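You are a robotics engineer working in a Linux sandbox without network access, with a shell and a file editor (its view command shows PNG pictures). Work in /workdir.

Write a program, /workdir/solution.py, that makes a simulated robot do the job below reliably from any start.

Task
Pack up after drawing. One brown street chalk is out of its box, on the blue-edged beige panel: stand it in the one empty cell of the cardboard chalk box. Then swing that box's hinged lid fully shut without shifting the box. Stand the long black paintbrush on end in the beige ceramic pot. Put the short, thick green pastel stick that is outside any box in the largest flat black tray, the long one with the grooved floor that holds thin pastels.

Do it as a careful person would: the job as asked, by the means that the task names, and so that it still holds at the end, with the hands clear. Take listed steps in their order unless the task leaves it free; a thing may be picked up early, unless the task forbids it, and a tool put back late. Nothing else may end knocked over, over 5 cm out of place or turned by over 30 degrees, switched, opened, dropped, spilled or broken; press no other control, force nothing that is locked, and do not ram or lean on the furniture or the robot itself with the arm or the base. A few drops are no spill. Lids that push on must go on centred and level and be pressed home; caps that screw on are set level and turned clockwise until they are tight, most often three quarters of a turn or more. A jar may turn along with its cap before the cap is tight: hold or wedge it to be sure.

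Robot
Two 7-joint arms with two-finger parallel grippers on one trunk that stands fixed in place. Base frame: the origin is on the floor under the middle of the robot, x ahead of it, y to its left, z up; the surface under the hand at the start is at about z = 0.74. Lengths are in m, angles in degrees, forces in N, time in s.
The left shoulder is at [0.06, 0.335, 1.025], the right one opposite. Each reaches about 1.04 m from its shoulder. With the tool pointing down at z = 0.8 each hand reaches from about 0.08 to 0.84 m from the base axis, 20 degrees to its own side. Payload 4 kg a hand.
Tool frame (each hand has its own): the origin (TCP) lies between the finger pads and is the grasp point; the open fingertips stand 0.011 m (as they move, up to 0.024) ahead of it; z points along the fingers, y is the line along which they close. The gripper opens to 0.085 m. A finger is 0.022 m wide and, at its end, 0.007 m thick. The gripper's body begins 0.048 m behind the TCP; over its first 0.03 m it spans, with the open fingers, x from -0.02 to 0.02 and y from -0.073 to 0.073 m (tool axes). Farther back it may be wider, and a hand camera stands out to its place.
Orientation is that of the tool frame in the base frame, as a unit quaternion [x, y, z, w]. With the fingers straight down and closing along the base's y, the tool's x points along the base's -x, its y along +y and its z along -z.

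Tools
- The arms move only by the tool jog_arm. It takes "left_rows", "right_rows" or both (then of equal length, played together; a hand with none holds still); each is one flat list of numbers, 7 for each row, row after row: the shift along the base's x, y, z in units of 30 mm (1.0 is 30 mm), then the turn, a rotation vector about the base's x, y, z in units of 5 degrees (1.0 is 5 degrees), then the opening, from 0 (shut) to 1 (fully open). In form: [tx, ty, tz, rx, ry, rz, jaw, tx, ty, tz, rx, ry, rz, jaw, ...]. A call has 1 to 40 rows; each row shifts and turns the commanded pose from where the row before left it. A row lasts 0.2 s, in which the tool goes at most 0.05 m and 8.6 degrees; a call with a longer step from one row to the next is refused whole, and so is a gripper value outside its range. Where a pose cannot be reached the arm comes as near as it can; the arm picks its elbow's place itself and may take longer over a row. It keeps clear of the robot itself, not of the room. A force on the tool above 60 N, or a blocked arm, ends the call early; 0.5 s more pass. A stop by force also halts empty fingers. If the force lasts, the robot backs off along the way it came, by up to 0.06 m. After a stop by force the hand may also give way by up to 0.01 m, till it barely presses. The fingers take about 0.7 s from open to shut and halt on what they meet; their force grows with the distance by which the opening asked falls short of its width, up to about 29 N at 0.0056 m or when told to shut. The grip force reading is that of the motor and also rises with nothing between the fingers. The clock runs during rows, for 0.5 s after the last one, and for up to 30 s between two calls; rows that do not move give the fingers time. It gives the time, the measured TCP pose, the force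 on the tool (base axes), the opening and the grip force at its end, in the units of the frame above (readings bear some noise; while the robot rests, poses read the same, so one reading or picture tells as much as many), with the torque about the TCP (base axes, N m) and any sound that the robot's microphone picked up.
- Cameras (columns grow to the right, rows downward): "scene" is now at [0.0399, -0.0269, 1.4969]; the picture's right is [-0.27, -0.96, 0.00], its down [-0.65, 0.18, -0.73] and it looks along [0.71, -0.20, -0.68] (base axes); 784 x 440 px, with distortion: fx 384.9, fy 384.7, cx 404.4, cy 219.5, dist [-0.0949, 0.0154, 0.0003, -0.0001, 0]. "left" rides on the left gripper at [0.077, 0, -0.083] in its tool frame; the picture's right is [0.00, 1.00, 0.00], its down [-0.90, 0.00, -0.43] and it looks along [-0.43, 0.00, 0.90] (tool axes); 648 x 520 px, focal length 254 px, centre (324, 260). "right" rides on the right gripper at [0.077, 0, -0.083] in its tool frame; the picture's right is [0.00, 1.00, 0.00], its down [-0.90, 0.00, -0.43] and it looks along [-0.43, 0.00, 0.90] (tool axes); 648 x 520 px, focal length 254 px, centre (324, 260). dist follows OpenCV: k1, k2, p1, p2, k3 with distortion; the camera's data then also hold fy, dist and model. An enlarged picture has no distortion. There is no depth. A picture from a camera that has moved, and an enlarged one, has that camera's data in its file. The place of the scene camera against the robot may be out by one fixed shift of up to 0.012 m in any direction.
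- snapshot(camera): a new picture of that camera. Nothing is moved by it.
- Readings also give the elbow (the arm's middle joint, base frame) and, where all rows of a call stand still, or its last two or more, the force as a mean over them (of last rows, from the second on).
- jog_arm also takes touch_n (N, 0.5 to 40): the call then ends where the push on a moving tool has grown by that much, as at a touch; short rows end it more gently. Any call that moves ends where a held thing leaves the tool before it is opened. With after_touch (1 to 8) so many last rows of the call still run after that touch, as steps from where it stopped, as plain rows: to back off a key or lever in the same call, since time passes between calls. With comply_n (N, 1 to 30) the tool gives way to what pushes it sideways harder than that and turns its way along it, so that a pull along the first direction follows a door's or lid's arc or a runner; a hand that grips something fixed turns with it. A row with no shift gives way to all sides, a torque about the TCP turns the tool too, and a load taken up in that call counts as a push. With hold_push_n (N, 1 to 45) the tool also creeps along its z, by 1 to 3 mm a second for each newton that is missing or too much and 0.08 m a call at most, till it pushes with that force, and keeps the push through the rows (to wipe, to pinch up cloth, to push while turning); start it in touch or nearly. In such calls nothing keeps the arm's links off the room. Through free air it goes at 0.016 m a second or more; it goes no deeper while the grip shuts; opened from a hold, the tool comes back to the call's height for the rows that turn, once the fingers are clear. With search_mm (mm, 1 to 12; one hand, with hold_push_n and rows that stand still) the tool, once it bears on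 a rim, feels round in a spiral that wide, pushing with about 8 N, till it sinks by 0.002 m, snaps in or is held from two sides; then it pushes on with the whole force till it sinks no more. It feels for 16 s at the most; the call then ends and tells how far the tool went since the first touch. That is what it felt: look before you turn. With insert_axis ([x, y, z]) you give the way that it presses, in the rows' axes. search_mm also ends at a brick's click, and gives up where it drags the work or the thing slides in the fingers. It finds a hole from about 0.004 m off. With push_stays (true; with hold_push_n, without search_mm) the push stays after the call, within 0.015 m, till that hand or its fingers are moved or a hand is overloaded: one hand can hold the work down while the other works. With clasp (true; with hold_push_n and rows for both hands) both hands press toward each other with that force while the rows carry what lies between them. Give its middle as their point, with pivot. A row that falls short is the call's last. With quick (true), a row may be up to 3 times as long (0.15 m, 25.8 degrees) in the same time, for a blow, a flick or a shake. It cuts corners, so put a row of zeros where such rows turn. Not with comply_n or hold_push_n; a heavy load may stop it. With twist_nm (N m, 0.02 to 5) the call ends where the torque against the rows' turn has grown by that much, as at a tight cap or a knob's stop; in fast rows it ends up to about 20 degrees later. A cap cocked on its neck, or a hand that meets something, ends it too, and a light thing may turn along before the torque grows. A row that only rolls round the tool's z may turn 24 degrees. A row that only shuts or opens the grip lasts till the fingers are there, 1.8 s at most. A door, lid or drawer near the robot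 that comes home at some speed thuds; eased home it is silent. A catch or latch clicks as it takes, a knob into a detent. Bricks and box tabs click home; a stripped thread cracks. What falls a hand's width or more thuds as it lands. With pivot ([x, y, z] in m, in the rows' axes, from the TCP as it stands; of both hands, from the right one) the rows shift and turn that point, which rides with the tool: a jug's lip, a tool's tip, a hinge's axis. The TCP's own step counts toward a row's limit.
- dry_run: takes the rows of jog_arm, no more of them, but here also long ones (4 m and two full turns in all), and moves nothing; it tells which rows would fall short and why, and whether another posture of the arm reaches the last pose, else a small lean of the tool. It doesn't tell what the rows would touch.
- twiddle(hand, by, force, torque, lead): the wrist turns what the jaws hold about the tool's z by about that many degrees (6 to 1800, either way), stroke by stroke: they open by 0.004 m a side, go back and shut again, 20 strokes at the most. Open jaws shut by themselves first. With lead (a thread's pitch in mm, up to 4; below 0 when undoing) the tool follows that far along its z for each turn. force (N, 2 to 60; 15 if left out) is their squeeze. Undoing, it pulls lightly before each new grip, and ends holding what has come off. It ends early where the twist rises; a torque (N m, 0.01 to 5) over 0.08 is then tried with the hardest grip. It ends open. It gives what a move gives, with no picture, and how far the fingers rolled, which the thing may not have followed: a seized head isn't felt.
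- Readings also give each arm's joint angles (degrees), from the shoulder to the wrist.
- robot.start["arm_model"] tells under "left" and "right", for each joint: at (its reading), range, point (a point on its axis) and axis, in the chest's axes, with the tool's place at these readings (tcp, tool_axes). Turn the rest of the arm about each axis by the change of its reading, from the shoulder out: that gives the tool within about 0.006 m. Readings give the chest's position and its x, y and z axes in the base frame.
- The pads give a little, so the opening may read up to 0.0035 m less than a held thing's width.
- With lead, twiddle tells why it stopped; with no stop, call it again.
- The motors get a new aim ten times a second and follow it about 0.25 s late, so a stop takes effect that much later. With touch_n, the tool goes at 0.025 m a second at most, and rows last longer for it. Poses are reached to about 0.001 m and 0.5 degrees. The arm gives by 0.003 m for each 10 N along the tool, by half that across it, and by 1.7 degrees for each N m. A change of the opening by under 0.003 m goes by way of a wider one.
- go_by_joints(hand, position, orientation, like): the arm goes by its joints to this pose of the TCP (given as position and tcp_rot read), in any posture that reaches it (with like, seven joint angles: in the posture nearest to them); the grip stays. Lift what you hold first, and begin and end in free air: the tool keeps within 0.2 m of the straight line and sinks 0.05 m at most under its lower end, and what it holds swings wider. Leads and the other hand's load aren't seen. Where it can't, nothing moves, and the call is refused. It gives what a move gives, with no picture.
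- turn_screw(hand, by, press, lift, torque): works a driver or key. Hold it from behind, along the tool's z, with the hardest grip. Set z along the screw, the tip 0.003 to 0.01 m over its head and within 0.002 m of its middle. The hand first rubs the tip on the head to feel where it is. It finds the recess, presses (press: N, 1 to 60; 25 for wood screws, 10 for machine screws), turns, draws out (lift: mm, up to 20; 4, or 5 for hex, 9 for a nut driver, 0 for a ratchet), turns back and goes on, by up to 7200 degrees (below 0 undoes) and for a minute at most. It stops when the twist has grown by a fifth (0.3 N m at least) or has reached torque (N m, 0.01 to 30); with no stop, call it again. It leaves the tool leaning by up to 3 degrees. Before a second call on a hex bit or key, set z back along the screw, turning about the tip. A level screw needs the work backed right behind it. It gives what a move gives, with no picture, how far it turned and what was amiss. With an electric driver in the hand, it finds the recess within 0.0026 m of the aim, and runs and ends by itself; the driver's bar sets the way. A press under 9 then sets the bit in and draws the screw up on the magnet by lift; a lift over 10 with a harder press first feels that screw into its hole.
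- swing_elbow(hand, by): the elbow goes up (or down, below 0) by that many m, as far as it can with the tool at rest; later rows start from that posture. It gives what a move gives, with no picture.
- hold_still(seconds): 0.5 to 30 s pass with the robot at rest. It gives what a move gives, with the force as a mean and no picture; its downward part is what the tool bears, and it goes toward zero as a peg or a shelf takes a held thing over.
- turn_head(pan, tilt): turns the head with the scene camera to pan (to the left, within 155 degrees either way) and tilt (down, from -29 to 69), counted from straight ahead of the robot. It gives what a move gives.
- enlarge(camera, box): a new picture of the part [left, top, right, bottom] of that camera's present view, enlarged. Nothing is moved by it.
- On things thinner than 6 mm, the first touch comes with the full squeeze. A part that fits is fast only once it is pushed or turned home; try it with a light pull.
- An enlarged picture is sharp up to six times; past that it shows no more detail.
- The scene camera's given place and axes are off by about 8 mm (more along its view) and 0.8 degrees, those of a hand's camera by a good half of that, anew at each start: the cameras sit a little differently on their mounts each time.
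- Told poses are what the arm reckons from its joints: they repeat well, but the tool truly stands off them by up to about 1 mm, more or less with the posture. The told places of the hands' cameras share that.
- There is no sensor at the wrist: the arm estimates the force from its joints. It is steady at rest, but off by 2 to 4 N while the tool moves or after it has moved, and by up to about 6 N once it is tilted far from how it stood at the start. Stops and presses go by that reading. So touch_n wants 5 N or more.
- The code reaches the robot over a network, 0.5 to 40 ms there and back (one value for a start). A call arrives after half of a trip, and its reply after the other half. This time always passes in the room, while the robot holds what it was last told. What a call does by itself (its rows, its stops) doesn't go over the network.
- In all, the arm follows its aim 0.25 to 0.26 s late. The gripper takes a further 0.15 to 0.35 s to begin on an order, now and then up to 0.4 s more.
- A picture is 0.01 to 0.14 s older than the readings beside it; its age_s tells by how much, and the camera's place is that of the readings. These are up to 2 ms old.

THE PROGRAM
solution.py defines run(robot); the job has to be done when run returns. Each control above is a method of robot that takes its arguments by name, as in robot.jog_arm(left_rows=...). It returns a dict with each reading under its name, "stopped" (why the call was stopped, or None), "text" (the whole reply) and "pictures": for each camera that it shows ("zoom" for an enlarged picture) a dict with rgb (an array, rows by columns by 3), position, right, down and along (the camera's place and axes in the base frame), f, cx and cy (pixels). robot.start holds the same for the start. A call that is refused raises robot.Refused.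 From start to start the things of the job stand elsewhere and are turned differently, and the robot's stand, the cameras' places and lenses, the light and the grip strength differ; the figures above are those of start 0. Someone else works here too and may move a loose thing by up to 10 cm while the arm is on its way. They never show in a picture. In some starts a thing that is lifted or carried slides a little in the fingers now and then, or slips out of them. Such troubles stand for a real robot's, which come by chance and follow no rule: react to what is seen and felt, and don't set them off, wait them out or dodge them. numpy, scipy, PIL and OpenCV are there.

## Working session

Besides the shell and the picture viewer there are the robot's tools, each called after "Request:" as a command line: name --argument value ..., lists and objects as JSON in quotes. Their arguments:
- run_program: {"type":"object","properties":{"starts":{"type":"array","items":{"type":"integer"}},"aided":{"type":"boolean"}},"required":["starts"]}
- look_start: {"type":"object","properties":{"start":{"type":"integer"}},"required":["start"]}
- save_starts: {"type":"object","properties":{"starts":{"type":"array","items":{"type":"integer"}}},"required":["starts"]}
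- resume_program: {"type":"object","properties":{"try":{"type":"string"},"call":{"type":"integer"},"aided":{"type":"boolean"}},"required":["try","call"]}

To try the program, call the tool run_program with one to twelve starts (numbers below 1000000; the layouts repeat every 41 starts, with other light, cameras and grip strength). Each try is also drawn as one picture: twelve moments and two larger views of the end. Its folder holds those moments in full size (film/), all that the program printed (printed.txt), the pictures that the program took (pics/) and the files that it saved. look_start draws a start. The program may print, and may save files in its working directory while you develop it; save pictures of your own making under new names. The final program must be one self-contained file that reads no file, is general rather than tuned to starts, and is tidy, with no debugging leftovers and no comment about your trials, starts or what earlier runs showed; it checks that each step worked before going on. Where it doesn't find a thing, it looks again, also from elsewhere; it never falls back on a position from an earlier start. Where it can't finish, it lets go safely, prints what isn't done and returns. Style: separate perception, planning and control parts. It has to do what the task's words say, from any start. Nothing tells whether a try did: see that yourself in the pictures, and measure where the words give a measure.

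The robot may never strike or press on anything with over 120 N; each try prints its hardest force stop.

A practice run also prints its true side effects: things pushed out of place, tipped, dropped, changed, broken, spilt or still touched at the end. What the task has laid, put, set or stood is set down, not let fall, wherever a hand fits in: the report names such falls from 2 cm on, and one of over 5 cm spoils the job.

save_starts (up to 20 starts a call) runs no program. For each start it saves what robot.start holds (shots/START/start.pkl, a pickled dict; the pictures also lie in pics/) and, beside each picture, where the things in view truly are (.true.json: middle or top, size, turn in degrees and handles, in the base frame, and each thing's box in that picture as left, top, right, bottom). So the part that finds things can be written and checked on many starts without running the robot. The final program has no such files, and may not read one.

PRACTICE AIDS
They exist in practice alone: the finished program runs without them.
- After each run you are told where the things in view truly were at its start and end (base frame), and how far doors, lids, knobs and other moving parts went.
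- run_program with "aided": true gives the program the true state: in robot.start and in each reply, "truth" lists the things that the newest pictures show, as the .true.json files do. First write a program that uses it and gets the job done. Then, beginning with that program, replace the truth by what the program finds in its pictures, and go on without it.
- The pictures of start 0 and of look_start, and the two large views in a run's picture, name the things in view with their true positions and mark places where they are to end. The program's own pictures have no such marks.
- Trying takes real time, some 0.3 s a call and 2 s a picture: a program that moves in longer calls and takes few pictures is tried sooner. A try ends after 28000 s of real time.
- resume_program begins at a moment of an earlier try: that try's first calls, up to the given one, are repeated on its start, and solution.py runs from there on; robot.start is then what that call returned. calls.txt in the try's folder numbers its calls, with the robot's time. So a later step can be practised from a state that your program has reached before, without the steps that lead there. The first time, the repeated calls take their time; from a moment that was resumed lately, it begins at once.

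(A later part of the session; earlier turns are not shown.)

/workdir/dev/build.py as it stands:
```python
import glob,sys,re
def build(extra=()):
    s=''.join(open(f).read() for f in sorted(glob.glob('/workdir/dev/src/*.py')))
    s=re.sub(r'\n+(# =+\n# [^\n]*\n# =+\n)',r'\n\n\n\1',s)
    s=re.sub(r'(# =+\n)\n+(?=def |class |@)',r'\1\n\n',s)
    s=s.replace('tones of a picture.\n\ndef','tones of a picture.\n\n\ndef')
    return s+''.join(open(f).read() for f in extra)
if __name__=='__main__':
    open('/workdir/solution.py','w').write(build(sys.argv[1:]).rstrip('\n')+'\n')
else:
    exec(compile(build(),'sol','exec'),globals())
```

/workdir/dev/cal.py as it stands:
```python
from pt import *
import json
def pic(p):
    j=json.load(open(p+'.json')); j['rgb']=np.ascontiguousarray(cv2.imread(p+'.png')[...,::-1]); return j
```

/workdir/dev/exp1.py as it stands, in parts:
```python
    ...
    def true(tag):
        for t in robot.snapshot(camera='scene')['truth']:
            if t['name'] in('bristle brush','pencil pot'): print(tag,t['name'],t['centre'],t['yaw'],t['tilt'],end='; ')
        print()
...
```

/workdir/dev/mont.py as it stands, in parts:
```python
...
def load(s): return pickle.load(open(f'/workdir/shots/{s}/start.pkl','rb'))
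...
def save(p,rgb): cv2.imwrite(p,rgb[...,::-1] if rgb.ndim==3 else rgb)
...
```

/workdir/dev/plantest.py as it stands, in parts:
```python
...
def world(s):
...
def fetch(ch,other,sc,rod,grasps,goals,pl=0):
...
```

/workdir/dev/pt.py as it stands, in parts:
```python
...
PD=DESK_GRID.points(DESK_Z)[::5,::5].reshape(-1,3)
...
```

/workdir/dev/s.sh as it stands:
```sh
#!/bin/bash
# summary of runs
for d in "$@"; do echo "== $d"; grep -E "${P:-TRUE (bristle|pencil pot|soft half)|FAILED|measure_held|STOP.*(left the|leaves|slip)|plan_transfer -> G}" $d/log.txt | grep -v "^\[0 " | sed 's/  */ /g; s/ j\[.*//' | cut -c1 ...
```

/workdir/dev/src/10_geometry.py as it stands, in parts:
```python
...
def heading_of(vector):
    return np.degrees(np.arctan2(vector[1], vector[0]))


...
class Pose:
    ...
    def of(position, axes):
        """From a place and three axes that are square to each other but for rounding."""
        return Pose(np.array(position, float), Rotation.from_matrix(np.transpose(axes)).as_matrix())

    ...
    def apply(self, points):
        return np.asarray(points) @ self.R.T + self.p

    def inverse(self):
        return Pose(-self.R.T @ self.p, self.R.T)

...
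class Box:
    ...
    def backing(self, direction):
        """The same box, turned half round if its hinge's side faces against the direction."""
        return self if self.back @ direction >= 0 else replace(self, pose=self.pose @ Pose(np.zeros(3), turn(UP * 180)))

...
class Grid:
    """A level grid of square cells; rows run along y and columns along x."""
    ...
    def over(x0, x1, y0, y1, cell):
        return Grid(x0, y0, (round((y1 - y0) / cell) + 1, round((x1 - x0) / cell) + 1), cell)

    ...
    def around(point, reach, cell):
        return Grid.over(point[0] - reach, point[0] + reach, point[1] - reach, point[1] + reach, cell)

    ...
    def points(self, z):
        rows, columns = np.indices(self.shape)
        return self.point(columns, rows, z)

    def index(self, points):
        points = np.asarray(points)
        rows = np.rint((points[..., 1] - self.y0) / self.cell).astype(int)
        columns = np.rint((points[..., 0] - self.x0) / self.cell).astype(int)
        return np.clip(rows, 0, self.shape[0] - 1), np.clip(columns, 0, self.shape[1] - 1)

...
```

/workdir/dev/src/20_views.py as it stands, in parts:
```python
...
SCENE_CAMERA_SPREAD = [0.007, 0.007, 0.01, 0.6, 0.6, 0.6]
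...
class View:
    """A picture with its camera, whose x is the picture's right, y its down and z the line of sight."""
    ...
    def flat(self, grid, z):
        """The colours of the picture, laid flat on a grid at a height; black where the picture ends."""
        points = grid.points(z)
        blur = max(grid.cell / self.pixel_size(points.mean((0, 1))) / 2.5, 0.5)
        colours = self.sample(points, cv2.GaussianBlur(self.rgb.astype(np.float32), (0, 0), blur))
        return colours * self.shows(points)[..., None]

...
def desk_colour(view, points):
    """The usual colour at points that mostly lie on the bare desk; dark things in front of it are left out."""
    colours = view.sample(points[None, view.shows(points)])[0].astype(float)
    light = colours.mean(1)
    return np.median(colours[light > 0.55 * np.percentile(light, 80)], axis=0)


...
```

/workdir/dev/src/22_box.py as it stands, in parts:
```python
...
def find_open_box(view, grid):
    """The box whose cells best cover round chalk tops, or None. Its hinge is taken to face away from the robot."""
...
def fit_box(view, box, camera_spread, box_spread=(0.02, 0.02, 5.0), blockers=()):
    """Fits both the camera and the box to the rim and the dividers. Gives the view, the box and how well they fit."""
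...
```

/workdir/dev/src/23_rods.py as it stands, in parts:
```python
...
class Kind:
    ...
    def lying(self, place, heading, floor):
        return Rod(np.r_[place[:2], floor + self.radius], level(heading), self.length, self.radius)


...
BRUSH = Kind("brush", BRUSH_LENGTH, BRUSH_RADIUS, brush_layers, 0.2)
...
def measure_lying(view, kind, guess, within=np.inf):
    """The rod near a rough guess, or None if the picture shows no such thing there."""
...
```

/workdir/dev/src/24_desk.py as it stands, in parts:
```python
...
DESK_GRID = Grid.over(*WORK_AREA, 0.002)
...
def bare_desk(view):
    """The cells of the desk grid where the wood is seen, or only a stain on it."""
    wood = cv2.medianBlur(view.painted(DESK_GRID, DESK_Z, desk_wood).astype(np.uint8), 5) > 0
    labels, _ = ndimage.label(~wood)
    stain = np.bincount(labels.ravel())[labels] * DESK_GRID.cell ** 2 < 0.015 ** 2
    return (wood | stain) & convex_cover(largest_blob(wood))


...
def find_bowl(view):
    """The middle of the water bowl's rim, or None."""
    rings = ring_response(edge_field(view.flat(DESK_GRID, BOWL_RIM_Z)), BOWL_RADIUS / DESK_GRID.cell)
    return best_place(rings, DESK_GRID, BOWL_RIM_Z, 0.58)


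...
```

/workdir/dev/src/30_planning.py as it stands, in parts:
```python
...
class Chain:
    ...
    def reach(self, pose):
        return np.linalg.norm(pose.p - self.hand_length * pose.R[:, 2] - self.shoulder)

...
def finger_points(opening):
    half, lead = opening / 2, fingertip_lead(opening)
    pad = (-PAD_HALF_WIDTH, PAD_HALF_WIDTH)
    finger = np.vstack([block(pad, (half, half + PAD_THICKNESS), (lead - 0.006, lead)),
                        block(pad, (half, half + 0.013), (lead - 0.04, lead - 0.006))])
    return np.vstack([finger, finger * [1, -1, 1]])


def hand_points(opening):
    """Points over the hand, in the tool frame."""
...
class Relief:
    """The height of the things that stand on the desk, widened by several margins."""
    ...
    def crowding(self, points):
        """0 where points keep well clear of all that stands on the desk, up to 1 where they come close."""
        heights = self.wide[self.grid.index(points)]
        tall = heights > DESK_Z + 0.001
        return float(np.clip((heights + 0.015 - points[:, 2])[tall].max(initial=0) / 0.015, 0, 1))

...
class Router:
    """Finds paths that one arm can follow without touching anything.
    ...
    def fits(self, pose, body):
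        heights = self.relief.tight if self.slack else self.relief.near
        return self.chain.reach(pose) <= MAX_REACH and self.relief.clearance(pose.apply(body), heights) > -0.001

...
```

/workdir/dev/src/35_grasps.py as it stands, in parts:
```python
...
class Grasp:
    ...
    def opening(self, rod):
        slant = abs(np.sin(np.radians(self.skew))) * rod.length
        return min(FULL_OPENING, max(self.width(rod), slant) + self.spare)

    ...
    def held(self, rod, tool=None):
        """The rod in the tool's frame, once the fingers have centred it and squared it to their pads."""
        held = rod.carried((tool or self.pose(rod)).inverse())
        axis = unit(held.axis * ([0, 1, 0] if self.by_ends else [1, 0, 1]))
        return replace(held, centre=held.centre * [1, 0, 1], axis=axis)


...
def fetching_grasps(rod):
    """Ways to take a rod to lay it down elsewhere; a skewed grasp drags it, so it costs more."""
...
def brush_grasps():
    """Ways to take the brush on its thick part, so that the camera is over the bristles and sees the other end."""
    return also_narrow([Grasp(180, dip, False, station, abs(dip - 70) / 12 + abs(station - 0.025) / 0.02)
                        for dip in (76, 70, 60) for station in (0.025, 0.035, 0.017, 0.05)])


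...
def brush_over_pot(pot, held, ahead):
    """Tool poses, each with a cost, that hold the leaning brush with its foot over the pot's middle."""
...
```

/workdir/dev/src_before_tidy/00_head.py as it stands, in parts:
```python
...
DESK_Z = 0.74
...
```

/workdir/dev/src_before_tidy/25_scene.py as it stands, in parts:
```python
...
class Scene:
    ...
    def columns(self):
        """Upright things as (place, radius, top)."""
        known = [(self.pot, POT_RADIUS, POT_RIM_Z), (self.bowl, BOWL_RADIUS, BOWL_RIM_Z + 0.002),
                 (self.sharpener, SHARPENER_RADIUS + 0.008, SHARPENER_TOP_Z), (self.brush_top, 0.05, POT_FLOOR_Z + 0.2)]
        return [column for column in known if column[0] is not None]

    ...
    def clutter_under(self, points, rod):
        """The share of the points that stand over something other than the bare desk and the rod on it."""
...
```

View /tmp/m.png

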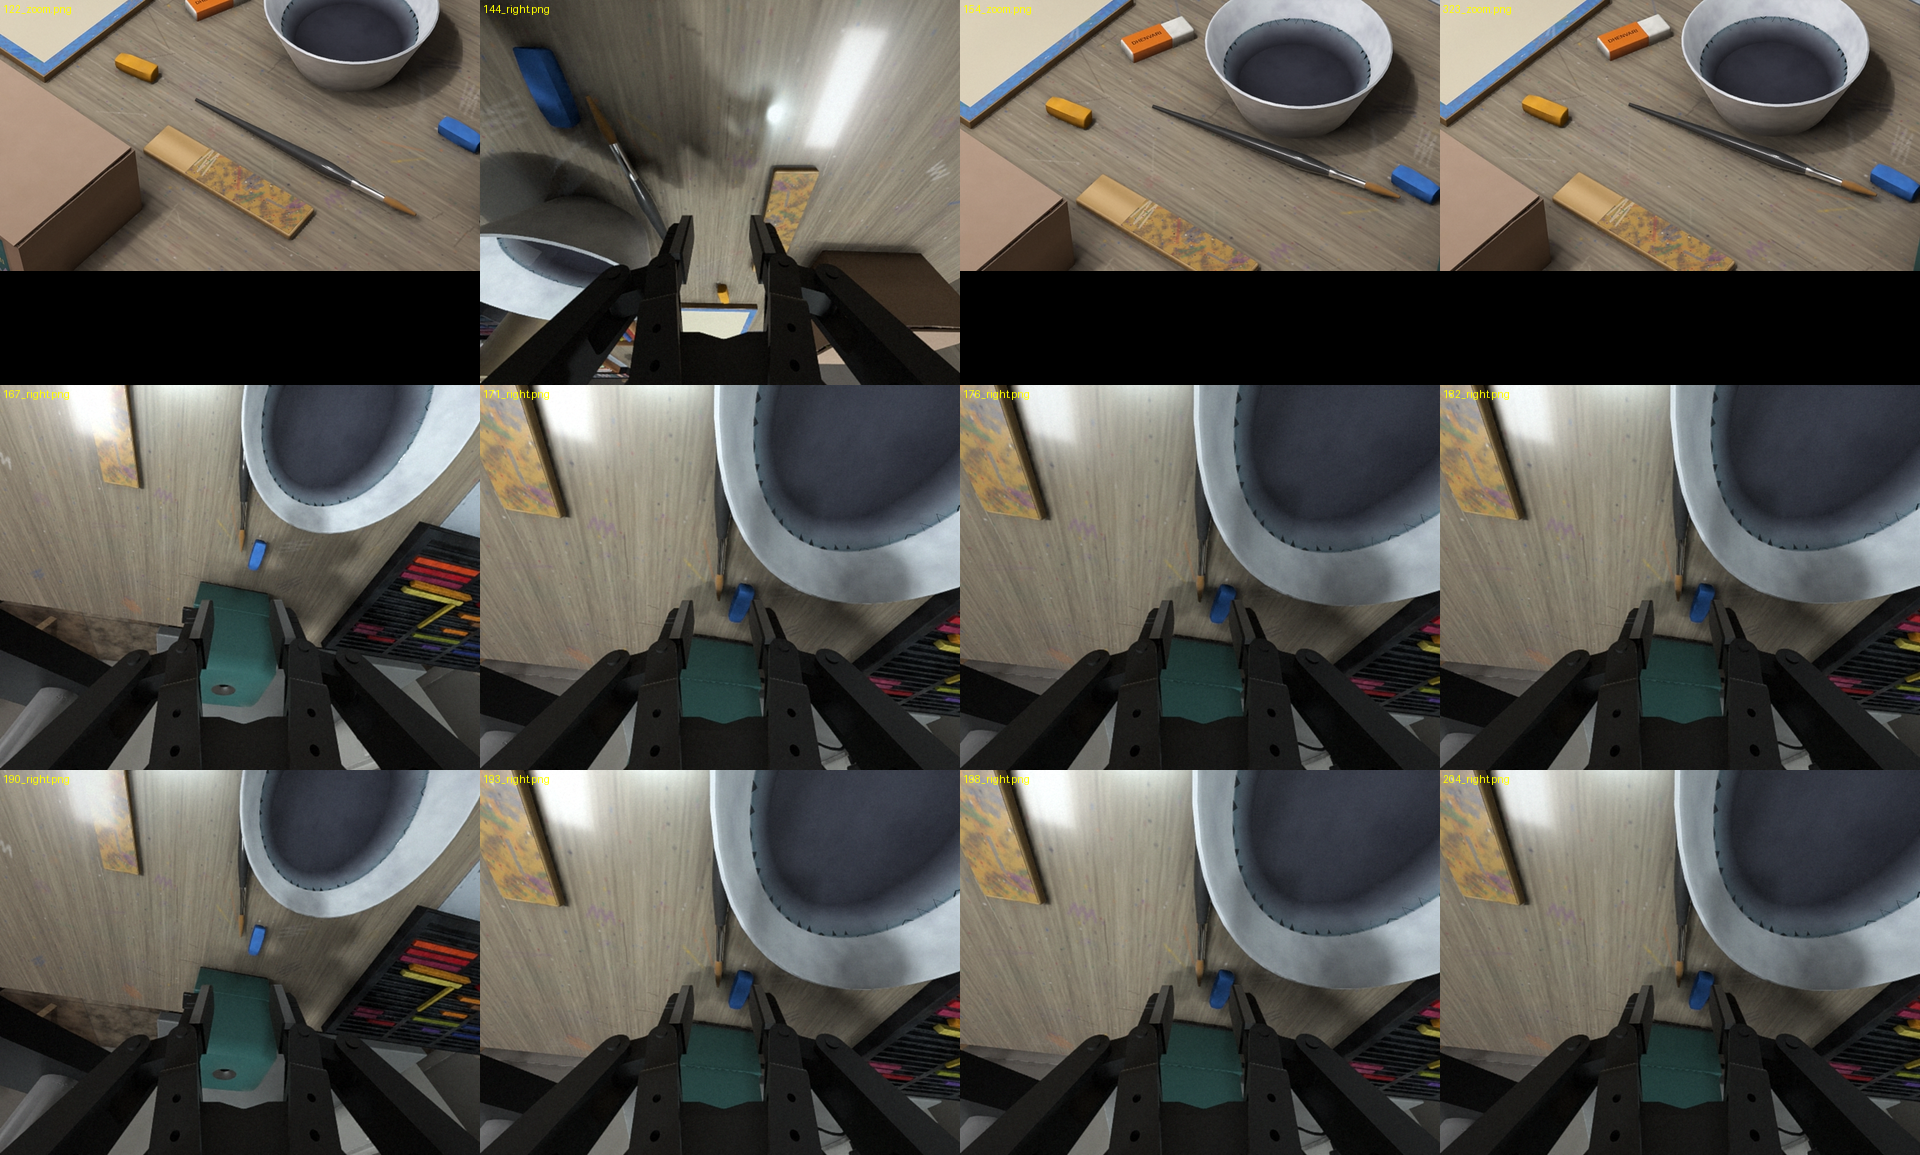

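```bash
cd /workdir/dev; cat movetest.py; echo ------; cat res_brush.py; echo ------; cat ed.py; echo -----; cat tab.py | head -20; python3 - <<'E'
import json,glob
seen={}
for s in range(0,41):
    for cam in('scene','left','right'):
        for t in json.load(open(f'/workdir/shots/{s}/pics/000_{cam}.true.json')):
            if isinstance(t,dict): seen.setdefault(t['name'],t)
for n,t in seen.items(): print(n,{k:v for k,v in t.items() if k in('centre','top','size','yaw')})
E
```

```text
import sys; sys.path.insert(0,'/workdir/dev')
from plantest import *
what=sys.argv[1]; seed=int(sys.argv[2]); N=int(sys.argv[3]); tight=float(sys.argv[4]); rng=np.random.default_rng(seed); tot=0
def gap(sc,r,sh):
    P=r.at(np.linspace(-.5,.5,23)*r.length); g={}
    g['bowl']=np.linalg.norm((P-sc.bowl)[:,:2],axis=1).min()-0.053
    g['pot']=np.linalg.norm((P-sc.pot)[:,:2],axis=1).min()-0.0365
    def rect(c,yaw,hx,hy):
        l=(P-c)@turn(UP*yaw); return np.hypot(np.maximum(abs(l[:,0])-hx,0),np.maximum(abs(l[:,1])-hy,0)).min()
    g['box']=rect(sc.box.pose.p,-135,.075,.058); g['sharp']=rect(sc.sharpener,-135,.055,.04); g['paddle']=rect(np.array([.659,-.037,0])+sh,-132,.09,.015)+0.03*(1 if 0 else 0)
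    if min(g.values())<r.radius: return None
    del g['paddle']; k=min(g,key=g.get); return k,g[k]-r.radius
n=0
while n<N:
    s=int(rng.integers(30)); L,R,sc,rods,st=world(s); r=rods[what]; sh=sc.bowl-[0.799,-0.156,0.8]
    for _ in range(3):
        q=replace(r,centre=r.centre+rng.uniform(0.04,0.1)*level(rng.uniform(0,360)),axis=level(heading_of(r.axis)+rng.uniform(-15,15))); g=gap(sc,q,sh)
        if g is None: continue
        tot+=1
        if g[1]>tight: continue
        n+=1; ah=heading_of(sc.pot-R.shoulder)
        if what=='chalk': o=fetch(L,R,sc,q,lambda r:standing_grasps(),lambda g,r:[(chalk_over_cell(sc.box,g.held(r),0.04),0)],0.09)
        else:
            sc.box.lid_angle=0
            if what=='brush': o=fetch(R,L,sc,q,lambda r:brush_grasps(),lambda g,r:brush_over_pot(sc.pot,g.held(r),ah),0.11)
            else:
                sc.brush_top=sc.pot+0.05*level(ah); rests=tray_rests(sc.tray_spot); o=fetch(R,L,sc,q,fetching_grasps,lambda g,r:lay_down_poses(g,r,rests))
        print(s,q.centre[:2].round(3),round(heading_of(q.axis)),g[0],round(g[1]*1000),o,flush=True)
print('of',tot)
------

_run=run
def run(robot):
    robot.hold_still(seconds=0.5)
    rs=[robot.snapshot(camera=c) for c in('scene','left','right')]
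    robot.start['pictures']={k:v for r in rs for k,v in r['pictures'].items()}
    def part(self):
        self.scene.box=Box(Pose(np.array([0.6505,0.1275,0])+SH,turn(UP*-135)),0,(1,0))
        self.attempt("look round", self.look_round)
        self.achieve("stand the brush in the pot", self.stand_brush, self.eyes.brush_is_in_pot)
    Job.run=part
    _run(robot)
SH=np.zeros(3)
------
def sub(f,a,b,n=1):
    import glob
    p=glob.glob('/workdir/dev/src/'+f+'*')[0]; s=open(p).read(); assert s.count(a)>=1,(f,a); open(p,'w').write(s.replace(a,b) if n==0 else s.replace(a,b,n))
-----
import json,glob,pickle,sys,os
import numpy as np
def truth(s):
    out={}
    for c in ('scene','left','right'):
        for t in json.load(open(f'/workdir/shots/{s}/pics/000_{c}.true.json'))['things']:
            n=t['name']
            if n=='street chalk' and t['tilt']>45: n='sc%s'%t['centre']
            out.setdefault(n,t)
    return out
if __name__=='__main__':
  ss=sorted(int(x) for x in os.listdir('/workdir/shots'))
  for n in ['street chalk','empty cell of the chalk box','chalk box lid','bristle brush','pencil pot','soft half stick','slotted pastel tray','electric pencil sharpener']:
    print(n)
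    for s in ss:
        t=truth(s).get(n)
        print('  ',s,t and {k:v for k,v in t.items() if k not in('name','box','moves','shut_open')})
  print(set(k for s in ss for k in truth(s) if not k.startswith('sc')))
```

```bash
cd /workdir/dev; cat plantest.py; python3 - <<'E'
import json,glob
seen={}
for s in range(30,41):
    for cam in('scene','left','right'):
        for t in json.load(open(f'/workdir/shots/{s}/pics/000_{cam}.true.json'))['things']:
            key=t['name']
            if key=='soft half stick': key+=str([round(x,1) for x in t['centre'][:2]])
            seen.setdefault(key,t)
for n,t in seen.items(): print(n,{k:v for k,v in t.items() if k in('centre','top','size','yaw')})
E
echo; grep -h "TRUE bristle" ../runs/02[1-9]_start*/log.txt | awk '{print $6,$7,$8,$9}' | grep "0.74[56]" | sort | uniq -c | sort -rn | head -50
```

```text
import sys,time; sys.path.insert(0,'/workdir/dev')
from pt import *
def world(s):
    d=shot(s); T=d['T']; sh=d['sh']; st=d['state']
    chest=Pose(np.array(st['chest position']),np.array(st['chest axes']).T)
    L,R=(Chain(st['arm_model'][h],chest) for h in('left','right'))
    sc=Scene(box=Box(Pose(np.array([0.6505,0.1275,0])+sh,turn(UP*-135)),101,(1,0)),pot=np.r_[T['pencil pot']['centre'][:2],POT_RIM_Z],bowl=np.array([0.799,-0.156,0.8])+sh,sharpener=np.array([0.601,-0.297,0.86])+sh,
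      tray_spot=TraySpot(np.array([0.824,-0.425,0.752])+sh,0.034,135))
    global CL
    try: CL
    except NameError:
        d4,v4=reg(files('013_start4/03_sur*')[0]); CL=~bare_desk(v4)
        for n in('brush','stick'):
            r=trod(d4,n); P=DESK_GRID.points(r.centre[2]); al=np.clip((P-r.centre)@r.axis,-r.length/2,r.length/2); CL&=np.linalg.norm(P-r.at(al),axis=-1)>0.03
    sc.clutter=ndimage.shift(CL,(sh[1]/0.002,sh[0]/0.002),order=0,cval=True)
    rods={n:trod(d,n) for n in('chalk','brush','stick')}
    return L,R,sc,rods,st
def swingcheck(ch,a,b):
    fr=[ch.frames(j) for j in np.linspace(a,b,15)]; H=hand_points(0.05)
    a,b=max(abs(f[1][3,1]) for f in fr),min(f[0].apply(H)[:,2].min() for f in fr); return "" if a<0.5 and b>0.96 else f"SWING {a:.2f} {b:.2f}"
def desc(t,ch): 
    if t is None: return 'NONE'
    return f"({t.grasp.skew},{t.grasp.dip},{int(t.grasp.camera_up)},{t.grasp.station:.3f},{t.grasp.spare}) h{heading_of(t.goal.R[:,2]):.0f} d{angle_between(t.goal.R[:,2],UP)-90:.0f} r{ch.reach(t.goal):.3f} {swingcheck(ch,ch.postures(parking_pose(ch))[0],t.entry_joints)}"
def fetch(ch,other,sc,rod,grasps,goals,pl=0):
    rt=Router(ch,Relief(sc.box,sc.columns())); t0=time.time()
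    t=plan_transfer(rt,sc,rod,grasps(rod),goals,pl); out=desc(t,ch)
    if t is None:
        rests=desk_rests(sc,rt,rod,min(grasps(rod),key=lambda g:g.cost))
        for sl,c in itertools.product((False,True),(ch,other)):
            t=plan_transfer(Router(c,rt.relief,sl),sc,rod,fetching_grasps(rod),lambda g,r:lay_down_poses(g,r,rests))
            if t: break
        out=('relay' if c is ch else 'RELAY-OTHER')+("SLACK" if sl else "")+desc(t,c)
        if t:
            r2=t.grasp.held(rod).carried(t.goal); r2=replace(r2,axis=level(heading_of(r2.axis))); out+=f" {r2.centre[:2].round(2)} then "+desc(plan_transfer(rt,sc,r2,grasps(r2),goals,pl),ch)
    return out+f' {time.time()-t0:.0f}s'
if __name__=='__main__':
  mv=float(sys.argv[1]); what=sys.argv[2]
  for s in map(int,sys.argv[3:]):
    L,R,sc,rods,st=world(s); rng=np.random.default_rng(s)
    for r in rods.values():
        if mv: r.centre=r.centre+mv*rng.uniform(0.4,1)*level(rng.uniform(0,360))
    o=[]
    if 'c' in what: o.append(f"chalk{rods['chalk'].centre[:2].round(2)} "+fetch(L,R,sc,rods['chalk'],lambda r:standing_grasps(),lambda g,r:[(chalk_over_cell(sc.box,g.held(r),0.04),0)],0.09))
    sc.box.lid_angle=0; ah=heading_of(sc.pot-R.shoulder)
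    if 'b' in what: o.append('brush '+fetch(R,L,sc,rods['brush'],lambda r:brush_grasps(),lambda g,r:brush_over_pot(sc.pot,g.held(r),ah),0.11))
    sc.brush_top=sc.pot+0.05*level(ah); rests=tray_rests(sc.tray_spot)
    if 's' in what: o.append('stick '+fetch(R,L,sc,rods['stick'],fetching_grasps,lambda g,r:lay_down_poses(g,r,rests)))
    print(s,' | '.join(o),flush=True)
street chalk {'centre': [0.969, 0.212, 0.761], 'size': [0.071, 0.025, 0.025], 'yaw': -135.0}
empty cell of the chalk box {'top': [0.641, 0.178, 0.743], 'size': [0.028, 0.027], 'yaw': -135.0}
chalk box lid {'centre': [0.7, 0.078, 0.875]}
bristle brush {'centre': [0.679, -0.099, 0.746], 'size': [0.22, 0.012, 0.012], 'yaw': -132.0}
pencil pot {'centre': [0.937, -0.26, 0.788], 'size': [0.074, 0.072, 0.095], 'yaw': 155.0}
soft half stick[0.5, 0.1] {'centre': [0.489, 0.088, 0.747], 'size': [0.038, 0.014, 0.014], 'yaw': 8.0}
slotted pastel tray {'top': [0.938, -0.541, 0.752], 'size': [0.23, 0.444], 'yaw': -135.0}
soft half stick[0.4, 0.0] {'centre': [0.438, 0.015, 0.747], 'size': [0.038, 0.014, 0.014], 'yaw': -13.0}
electric pencil sharpener {'centre': [0.601, -0.297, 0.801], 'size': [0.092, 0.1, 0.122], 'yaw': -135.0}
soft half stick[0.4, -0.0] {'centre': [0.395, -0.004, 0.747], 'size': [0.038, 0.014, 0.014], 'yaw': -93.0}
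soft half stick[0.5, -0.1] {'centre': [0.506, -0.132, 0.747], 'size': [0.038, 0.014, 0.014], 'yaw': -158.0}
shavings tray {'centre': [0.592, -0.288, 0.765], 'size': [0.07, 0.106, 0.038], 'yaw': -135.0}
soft half stick[0.5, 0.2] {'centre': [0.495, 0.18, 0.747], 'size': [0.038, 0.014, 0.014], 'yaw': 13.0}
soft half stick[0.6, 0.2] {'centre': [0.571, 0.19, 0.747], 'size': [0.038, 0.014, 0.014], 'yaw': 7.0}
soft half stick[0.7, -0.2] {'centre': [0.686, -0.233, 0.747], 'size': [0.038, 0.014, 0.014], 'yaw': -135.0}
soft half stick[0.6, 0.0] {'centre': [0.581, 0.029, 0.747], 'size': [0.038, 0.014, 0.014], 'yaw': 138.0}
sanding paddle {'centre': [0.659, -0.037, 0.743], 'size': [0.15, 0.034, 0.007], 'yaw': -132.0}

     13 brush [0.679, -0.099, 0.746]
      4 brush [0.679, -0.17, 0.746]
      2 brush [0.755, -0.09, 0.746]
      2 brush [0.689, -0.153, 0.746]
      2 brush [0.677, -0.121, 0.746]
      2 brush [0.543, -0.097, 0.746]
      2 brush [0.491, -0.089, 0.746]
      1 brush [0.755, -0.092, 0.746]
      1 brush [0.714, -0.064, 0.746]
      1 brush [0.709, -0.212, 0.746]
      1 brush [0.708, -0.153, 0.745]
      1 brush [0.702, -0.095, 0.746]
      1 brush [0.682, -0.125, 0.746]
      1 brush [0.675, -0.104, 0.746]
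      1 brush [0.639, -0.135, 0.746]
      1 brush [0.635, -0.138, 0.746]
      1 brush [0.62, -0.177, 0.746]
      1 brush [0.555, -0.128, 0.746]
      1 brush [0.554, -0.123, 0.746]
      1 brush [0.553, -0.121, 0.746]
      1 brush [0.55, -0.088, 0.746]
      1 brush [0.532, -0.072, 0.746]
      1 brush [0.525, -0.086, 0.745]
      1 brush [0.523, -0.092, 0.746]
      1 brush [0.521, -0.119, 0.746]
      1 brush [0.521, -0.057, 0.746]
      1 brush [0.519, -0.026, 0.746]
      1 brush [0.518, -0.082, 0.746]
      1 brush [0.517, -0.066, 0.746]
      1 brush [0.508, -0.028, 0.746]
      1 brush [0.493, -0.092, 0.746]
      1 brush [0.491, -0.026, 0.746]
      1 brush [0.462, -0.028, 0.746]
      1 brush [0.459, 0.03, 0.746]
```

```bash
cd /workdir/dev; cat > t37.py <<'E'
from cal import *
from plantest import world,fetch,desc
L,R,sc,rods,st=world(37)
P='/workdir/runs/031_start37/pics/'
v0=View.of(pic(P+'006_scene')); desk=desk_colour(v0,PD); v0.desk=desk
b=find_open_box(v0,Grid.around([0.65,0.13],0.2,0.002)); v2,b2,sh=fit_box(v0,b,SCENE_CAMERA_SPREAD)
fix=v0.camera.inverse()@sc.box.pose@b2.backing(sc.box.back).pose.inverse()@v2.camera
def head(n):
    v=View.of(pic(P+n)); return replace(v,camera=v.camera@fix,desk=desk)
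v=head('148_scene'); sc.clutter=~bare_desk(v); sc.box.lid_angle=0
if __name__=='__main__':
    print(find_bowl(v),sc.bowl)
    z=head('154_zoom'); br=measure_lying(z,BRUSH,BRUSH.lying([.735,-.128],-126,DESK_Z)); print(br)
    g=Grid.over(.55,.9,-.32,.1,.0005); im=v.flat(g,DESK_Z); im2=z.flat(g,DESK_Z)
    cl=sc.clutter[DESK_GRID.index(g.points(DESK_Z))]; im[cl]=im[cl]*.6+[90,0,0]
    save('/tmp/m.png',np.hstack([im,im2]).astype(np.uint8)[::-1].copy())
    rt=Router(R,Relief(sc.box,sc.columns()),False)
    for slack in(False,True):
        rt.slack=slack; o=[]
        for grasp in fetching_grasps(br):
            pose,body=grasp.pose(br),hand_points(grasp.opening(br))
            if rt.fits(pose,body) and pose.apply(body)[:,2].min()>br.foot_z:
                f=pose.apply(finger_points(grasp.opening(br))); low=f[f[:,2]<br.foot_z+.016]
                o.append((round(grasp.cost,2),round(2*rt.relief.crowding(pose.apply(body)),2),round(6*sc.clutter_under(low,br),2),round(R.reach(pose),3),grasp.skew,grasp.dip,grasp.camera_up,round(grasp.station,3),grasp.spare))
        print(slack,len(o))
        for x in sorted(o,key=lambda x:sum(x[:3]))[:22]: print('  ',*x)
    ah=heading_of(sc.pot-R.shoulder)
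    print(fetch(R,L,sc,br,lambda r:brush_grasps(),lambda g,r:brush_over_pot(sc.pot,g.held(r),ah),0.11))
E
python3 t37.py
```

```text
[ 0.802 -0.148  0.8  ] [ 0.799  -0.1555  0.8   ]
Rod(centre=array([ 0.7407, -0.1189,  0.746 ]), axis=array([-0.5428, -0.8399,  0.    ]), length=0.22, radius=0.006)
False 0
True 0
RELAY-OTHERSLACKNONE 3s
```

View /tmp/m.png

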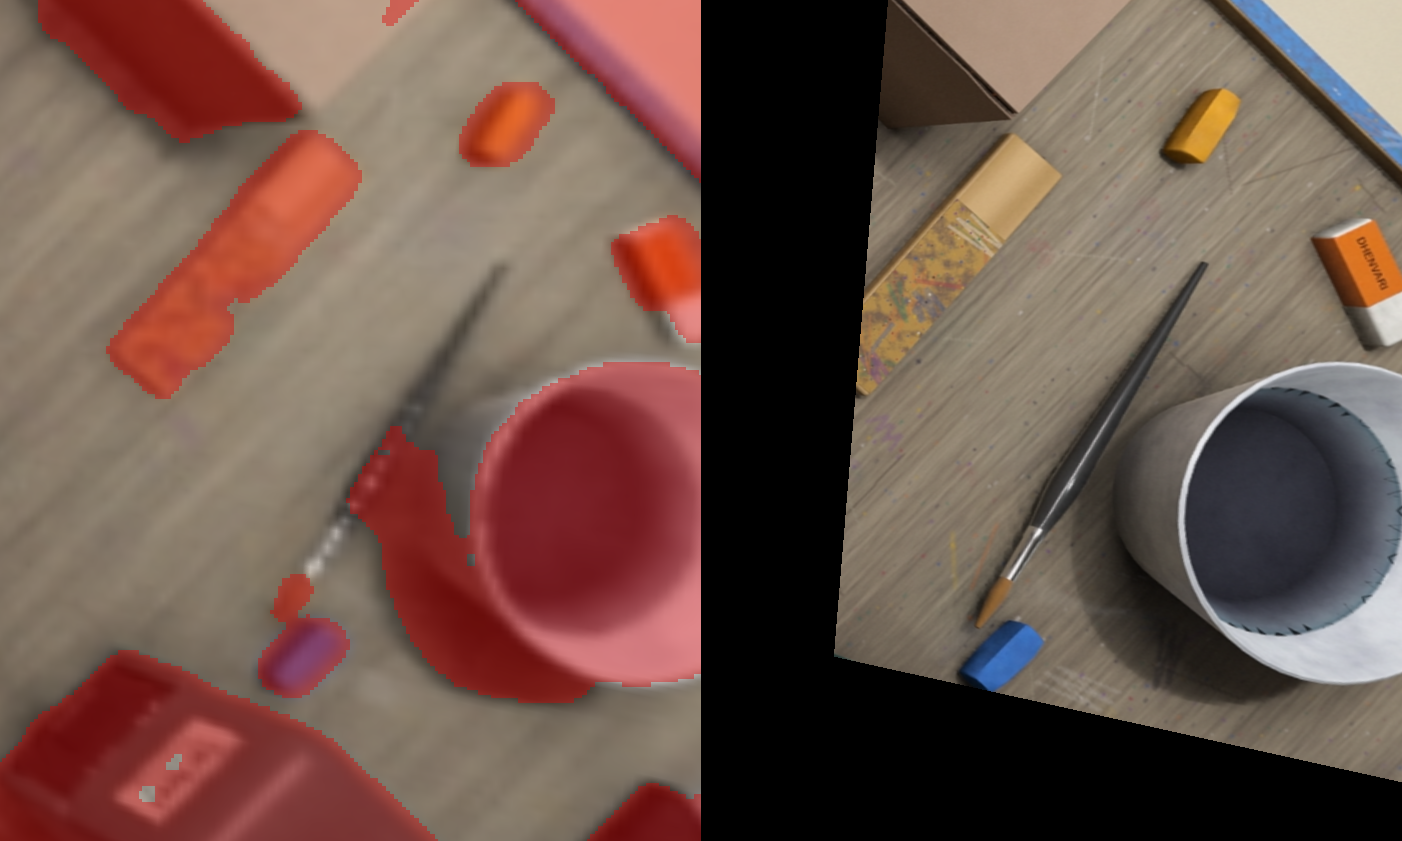

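```bash
cd /workdir/dev; cp /workdir/solution.py /workdir/dev/solution_v1.py; cp -r src src_v1; sed -n 110,128p ../runs/031_start37/calls.txt | tr '\n' ';'
cat > res_once.py <<'E'

ATTEMPTS=1
E
python3 build.py spy.py res_brush.py res_once.py
```

```text
110 236.7 s jog_arm;111 245.8 s go_by_joints;112 247.6 s jog_arm;113 248.6 s hold_still;114 248.6 s snapshot;115 250.7 s jog_arm;116 251.7 s hold_still;117 251.8 s snapshot;118 257.0 s jog_arm;119 267.4 s go_by_joints;120 267.4 s snapshot;121 268.2 s enlarge;122 268.3 s snapshot;123 268.6 s enlarge;124 268.8 s snapshot;125 272.3 s enlarge;126 273.2 s enlarge;127 276.6 s jog_arm;128 280.3 s go_by_joints;
```

Request:
resume_program --try "031_start37" --call 119 --aided true

```text
start 37: the program ran to its end; ended at 301 s after 27 calls; force stops 0; side effects: none; picture: runs/033_start37/film.png
truly, at the start (base frame, m): street chalk middle [0.969, 0.212, 0.761], turned -135.0 degrees; empty cell of the chalk box top [0.641, 0.178, 0.743], turned -135.0 degrees; chalk box lid middle [0.7, 0.078, 0.875], turned to 101.0 degrees (shut 0.0, open 112.0); bristle brush middle [0.679, -0.099, 0.746], turned -132.0 degrees; pencil pot middle [0.998, -0.129, 0.788], turned 56.0 degrees; soft half stick middle [0.455, 0.085, 0.747], turned -76.0 degrees; slotted pastel tray top [0.938, -0.541, 0.752], turned -135.0 degrees; electric pencil sharpener middle [0.601, -0.297, 0.801], turned -135.0 degrees; street chalk middle [0.579, 0.116, 0.778], turned -149.0 degrees; street chalk middle [0.6, 0.137, 0.778], turned -149.0 degrees; shavings tray middle [0.592, -0.288, 0.765], turned -135.0 degrees; street chalk middle [0.621, 0.157, 0.778], turned -149.0 degrees; street chalk middle [0.599, 0.096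, 0.778], turned -149.0 degrees; street chalk middle [0.62, 0.117, 0.778], turned -149.0 degrees; street chalk middle [0.641, 0.137, 0.778], turned -149.0 degrees; street chalk middle [0.619, 0.076, 0.778], turned -149.0 degrees
truly, at the end (base frame, m): chalk box lid middle [0.649, 0.129, 0.816], turned to -0.0 degrees (shut 0.0, open 112.0); bristle brush middle [0.735, -0.128, 0.745], turned -126.0 degrees; pencil pot middle [0.998, -0.129, 0.788], turned 56.0 degrees; soft half stick middle [0.455, 0.085, 0.747], turned -76.0 degrees; slotted pastel tray top [0.938, -0.541, 0.752], turned -135.0 degrees
truly, parts that move: chalk box lid turns from 0 (shut) to 112 (open) degrees: 101 at the start, -0 to 101.1 on the way, -0 at the end; fixative spray trigger turns from 0 (shut) to 20 (open) degrees: -0 at the start, -0 to -0 on the way, -0 at the end
stand the brush in the pot: neither hand can take the brush where it lies
Not done: stand the brush in the pot
robot time 300.3 calls 23 pictures 15
```

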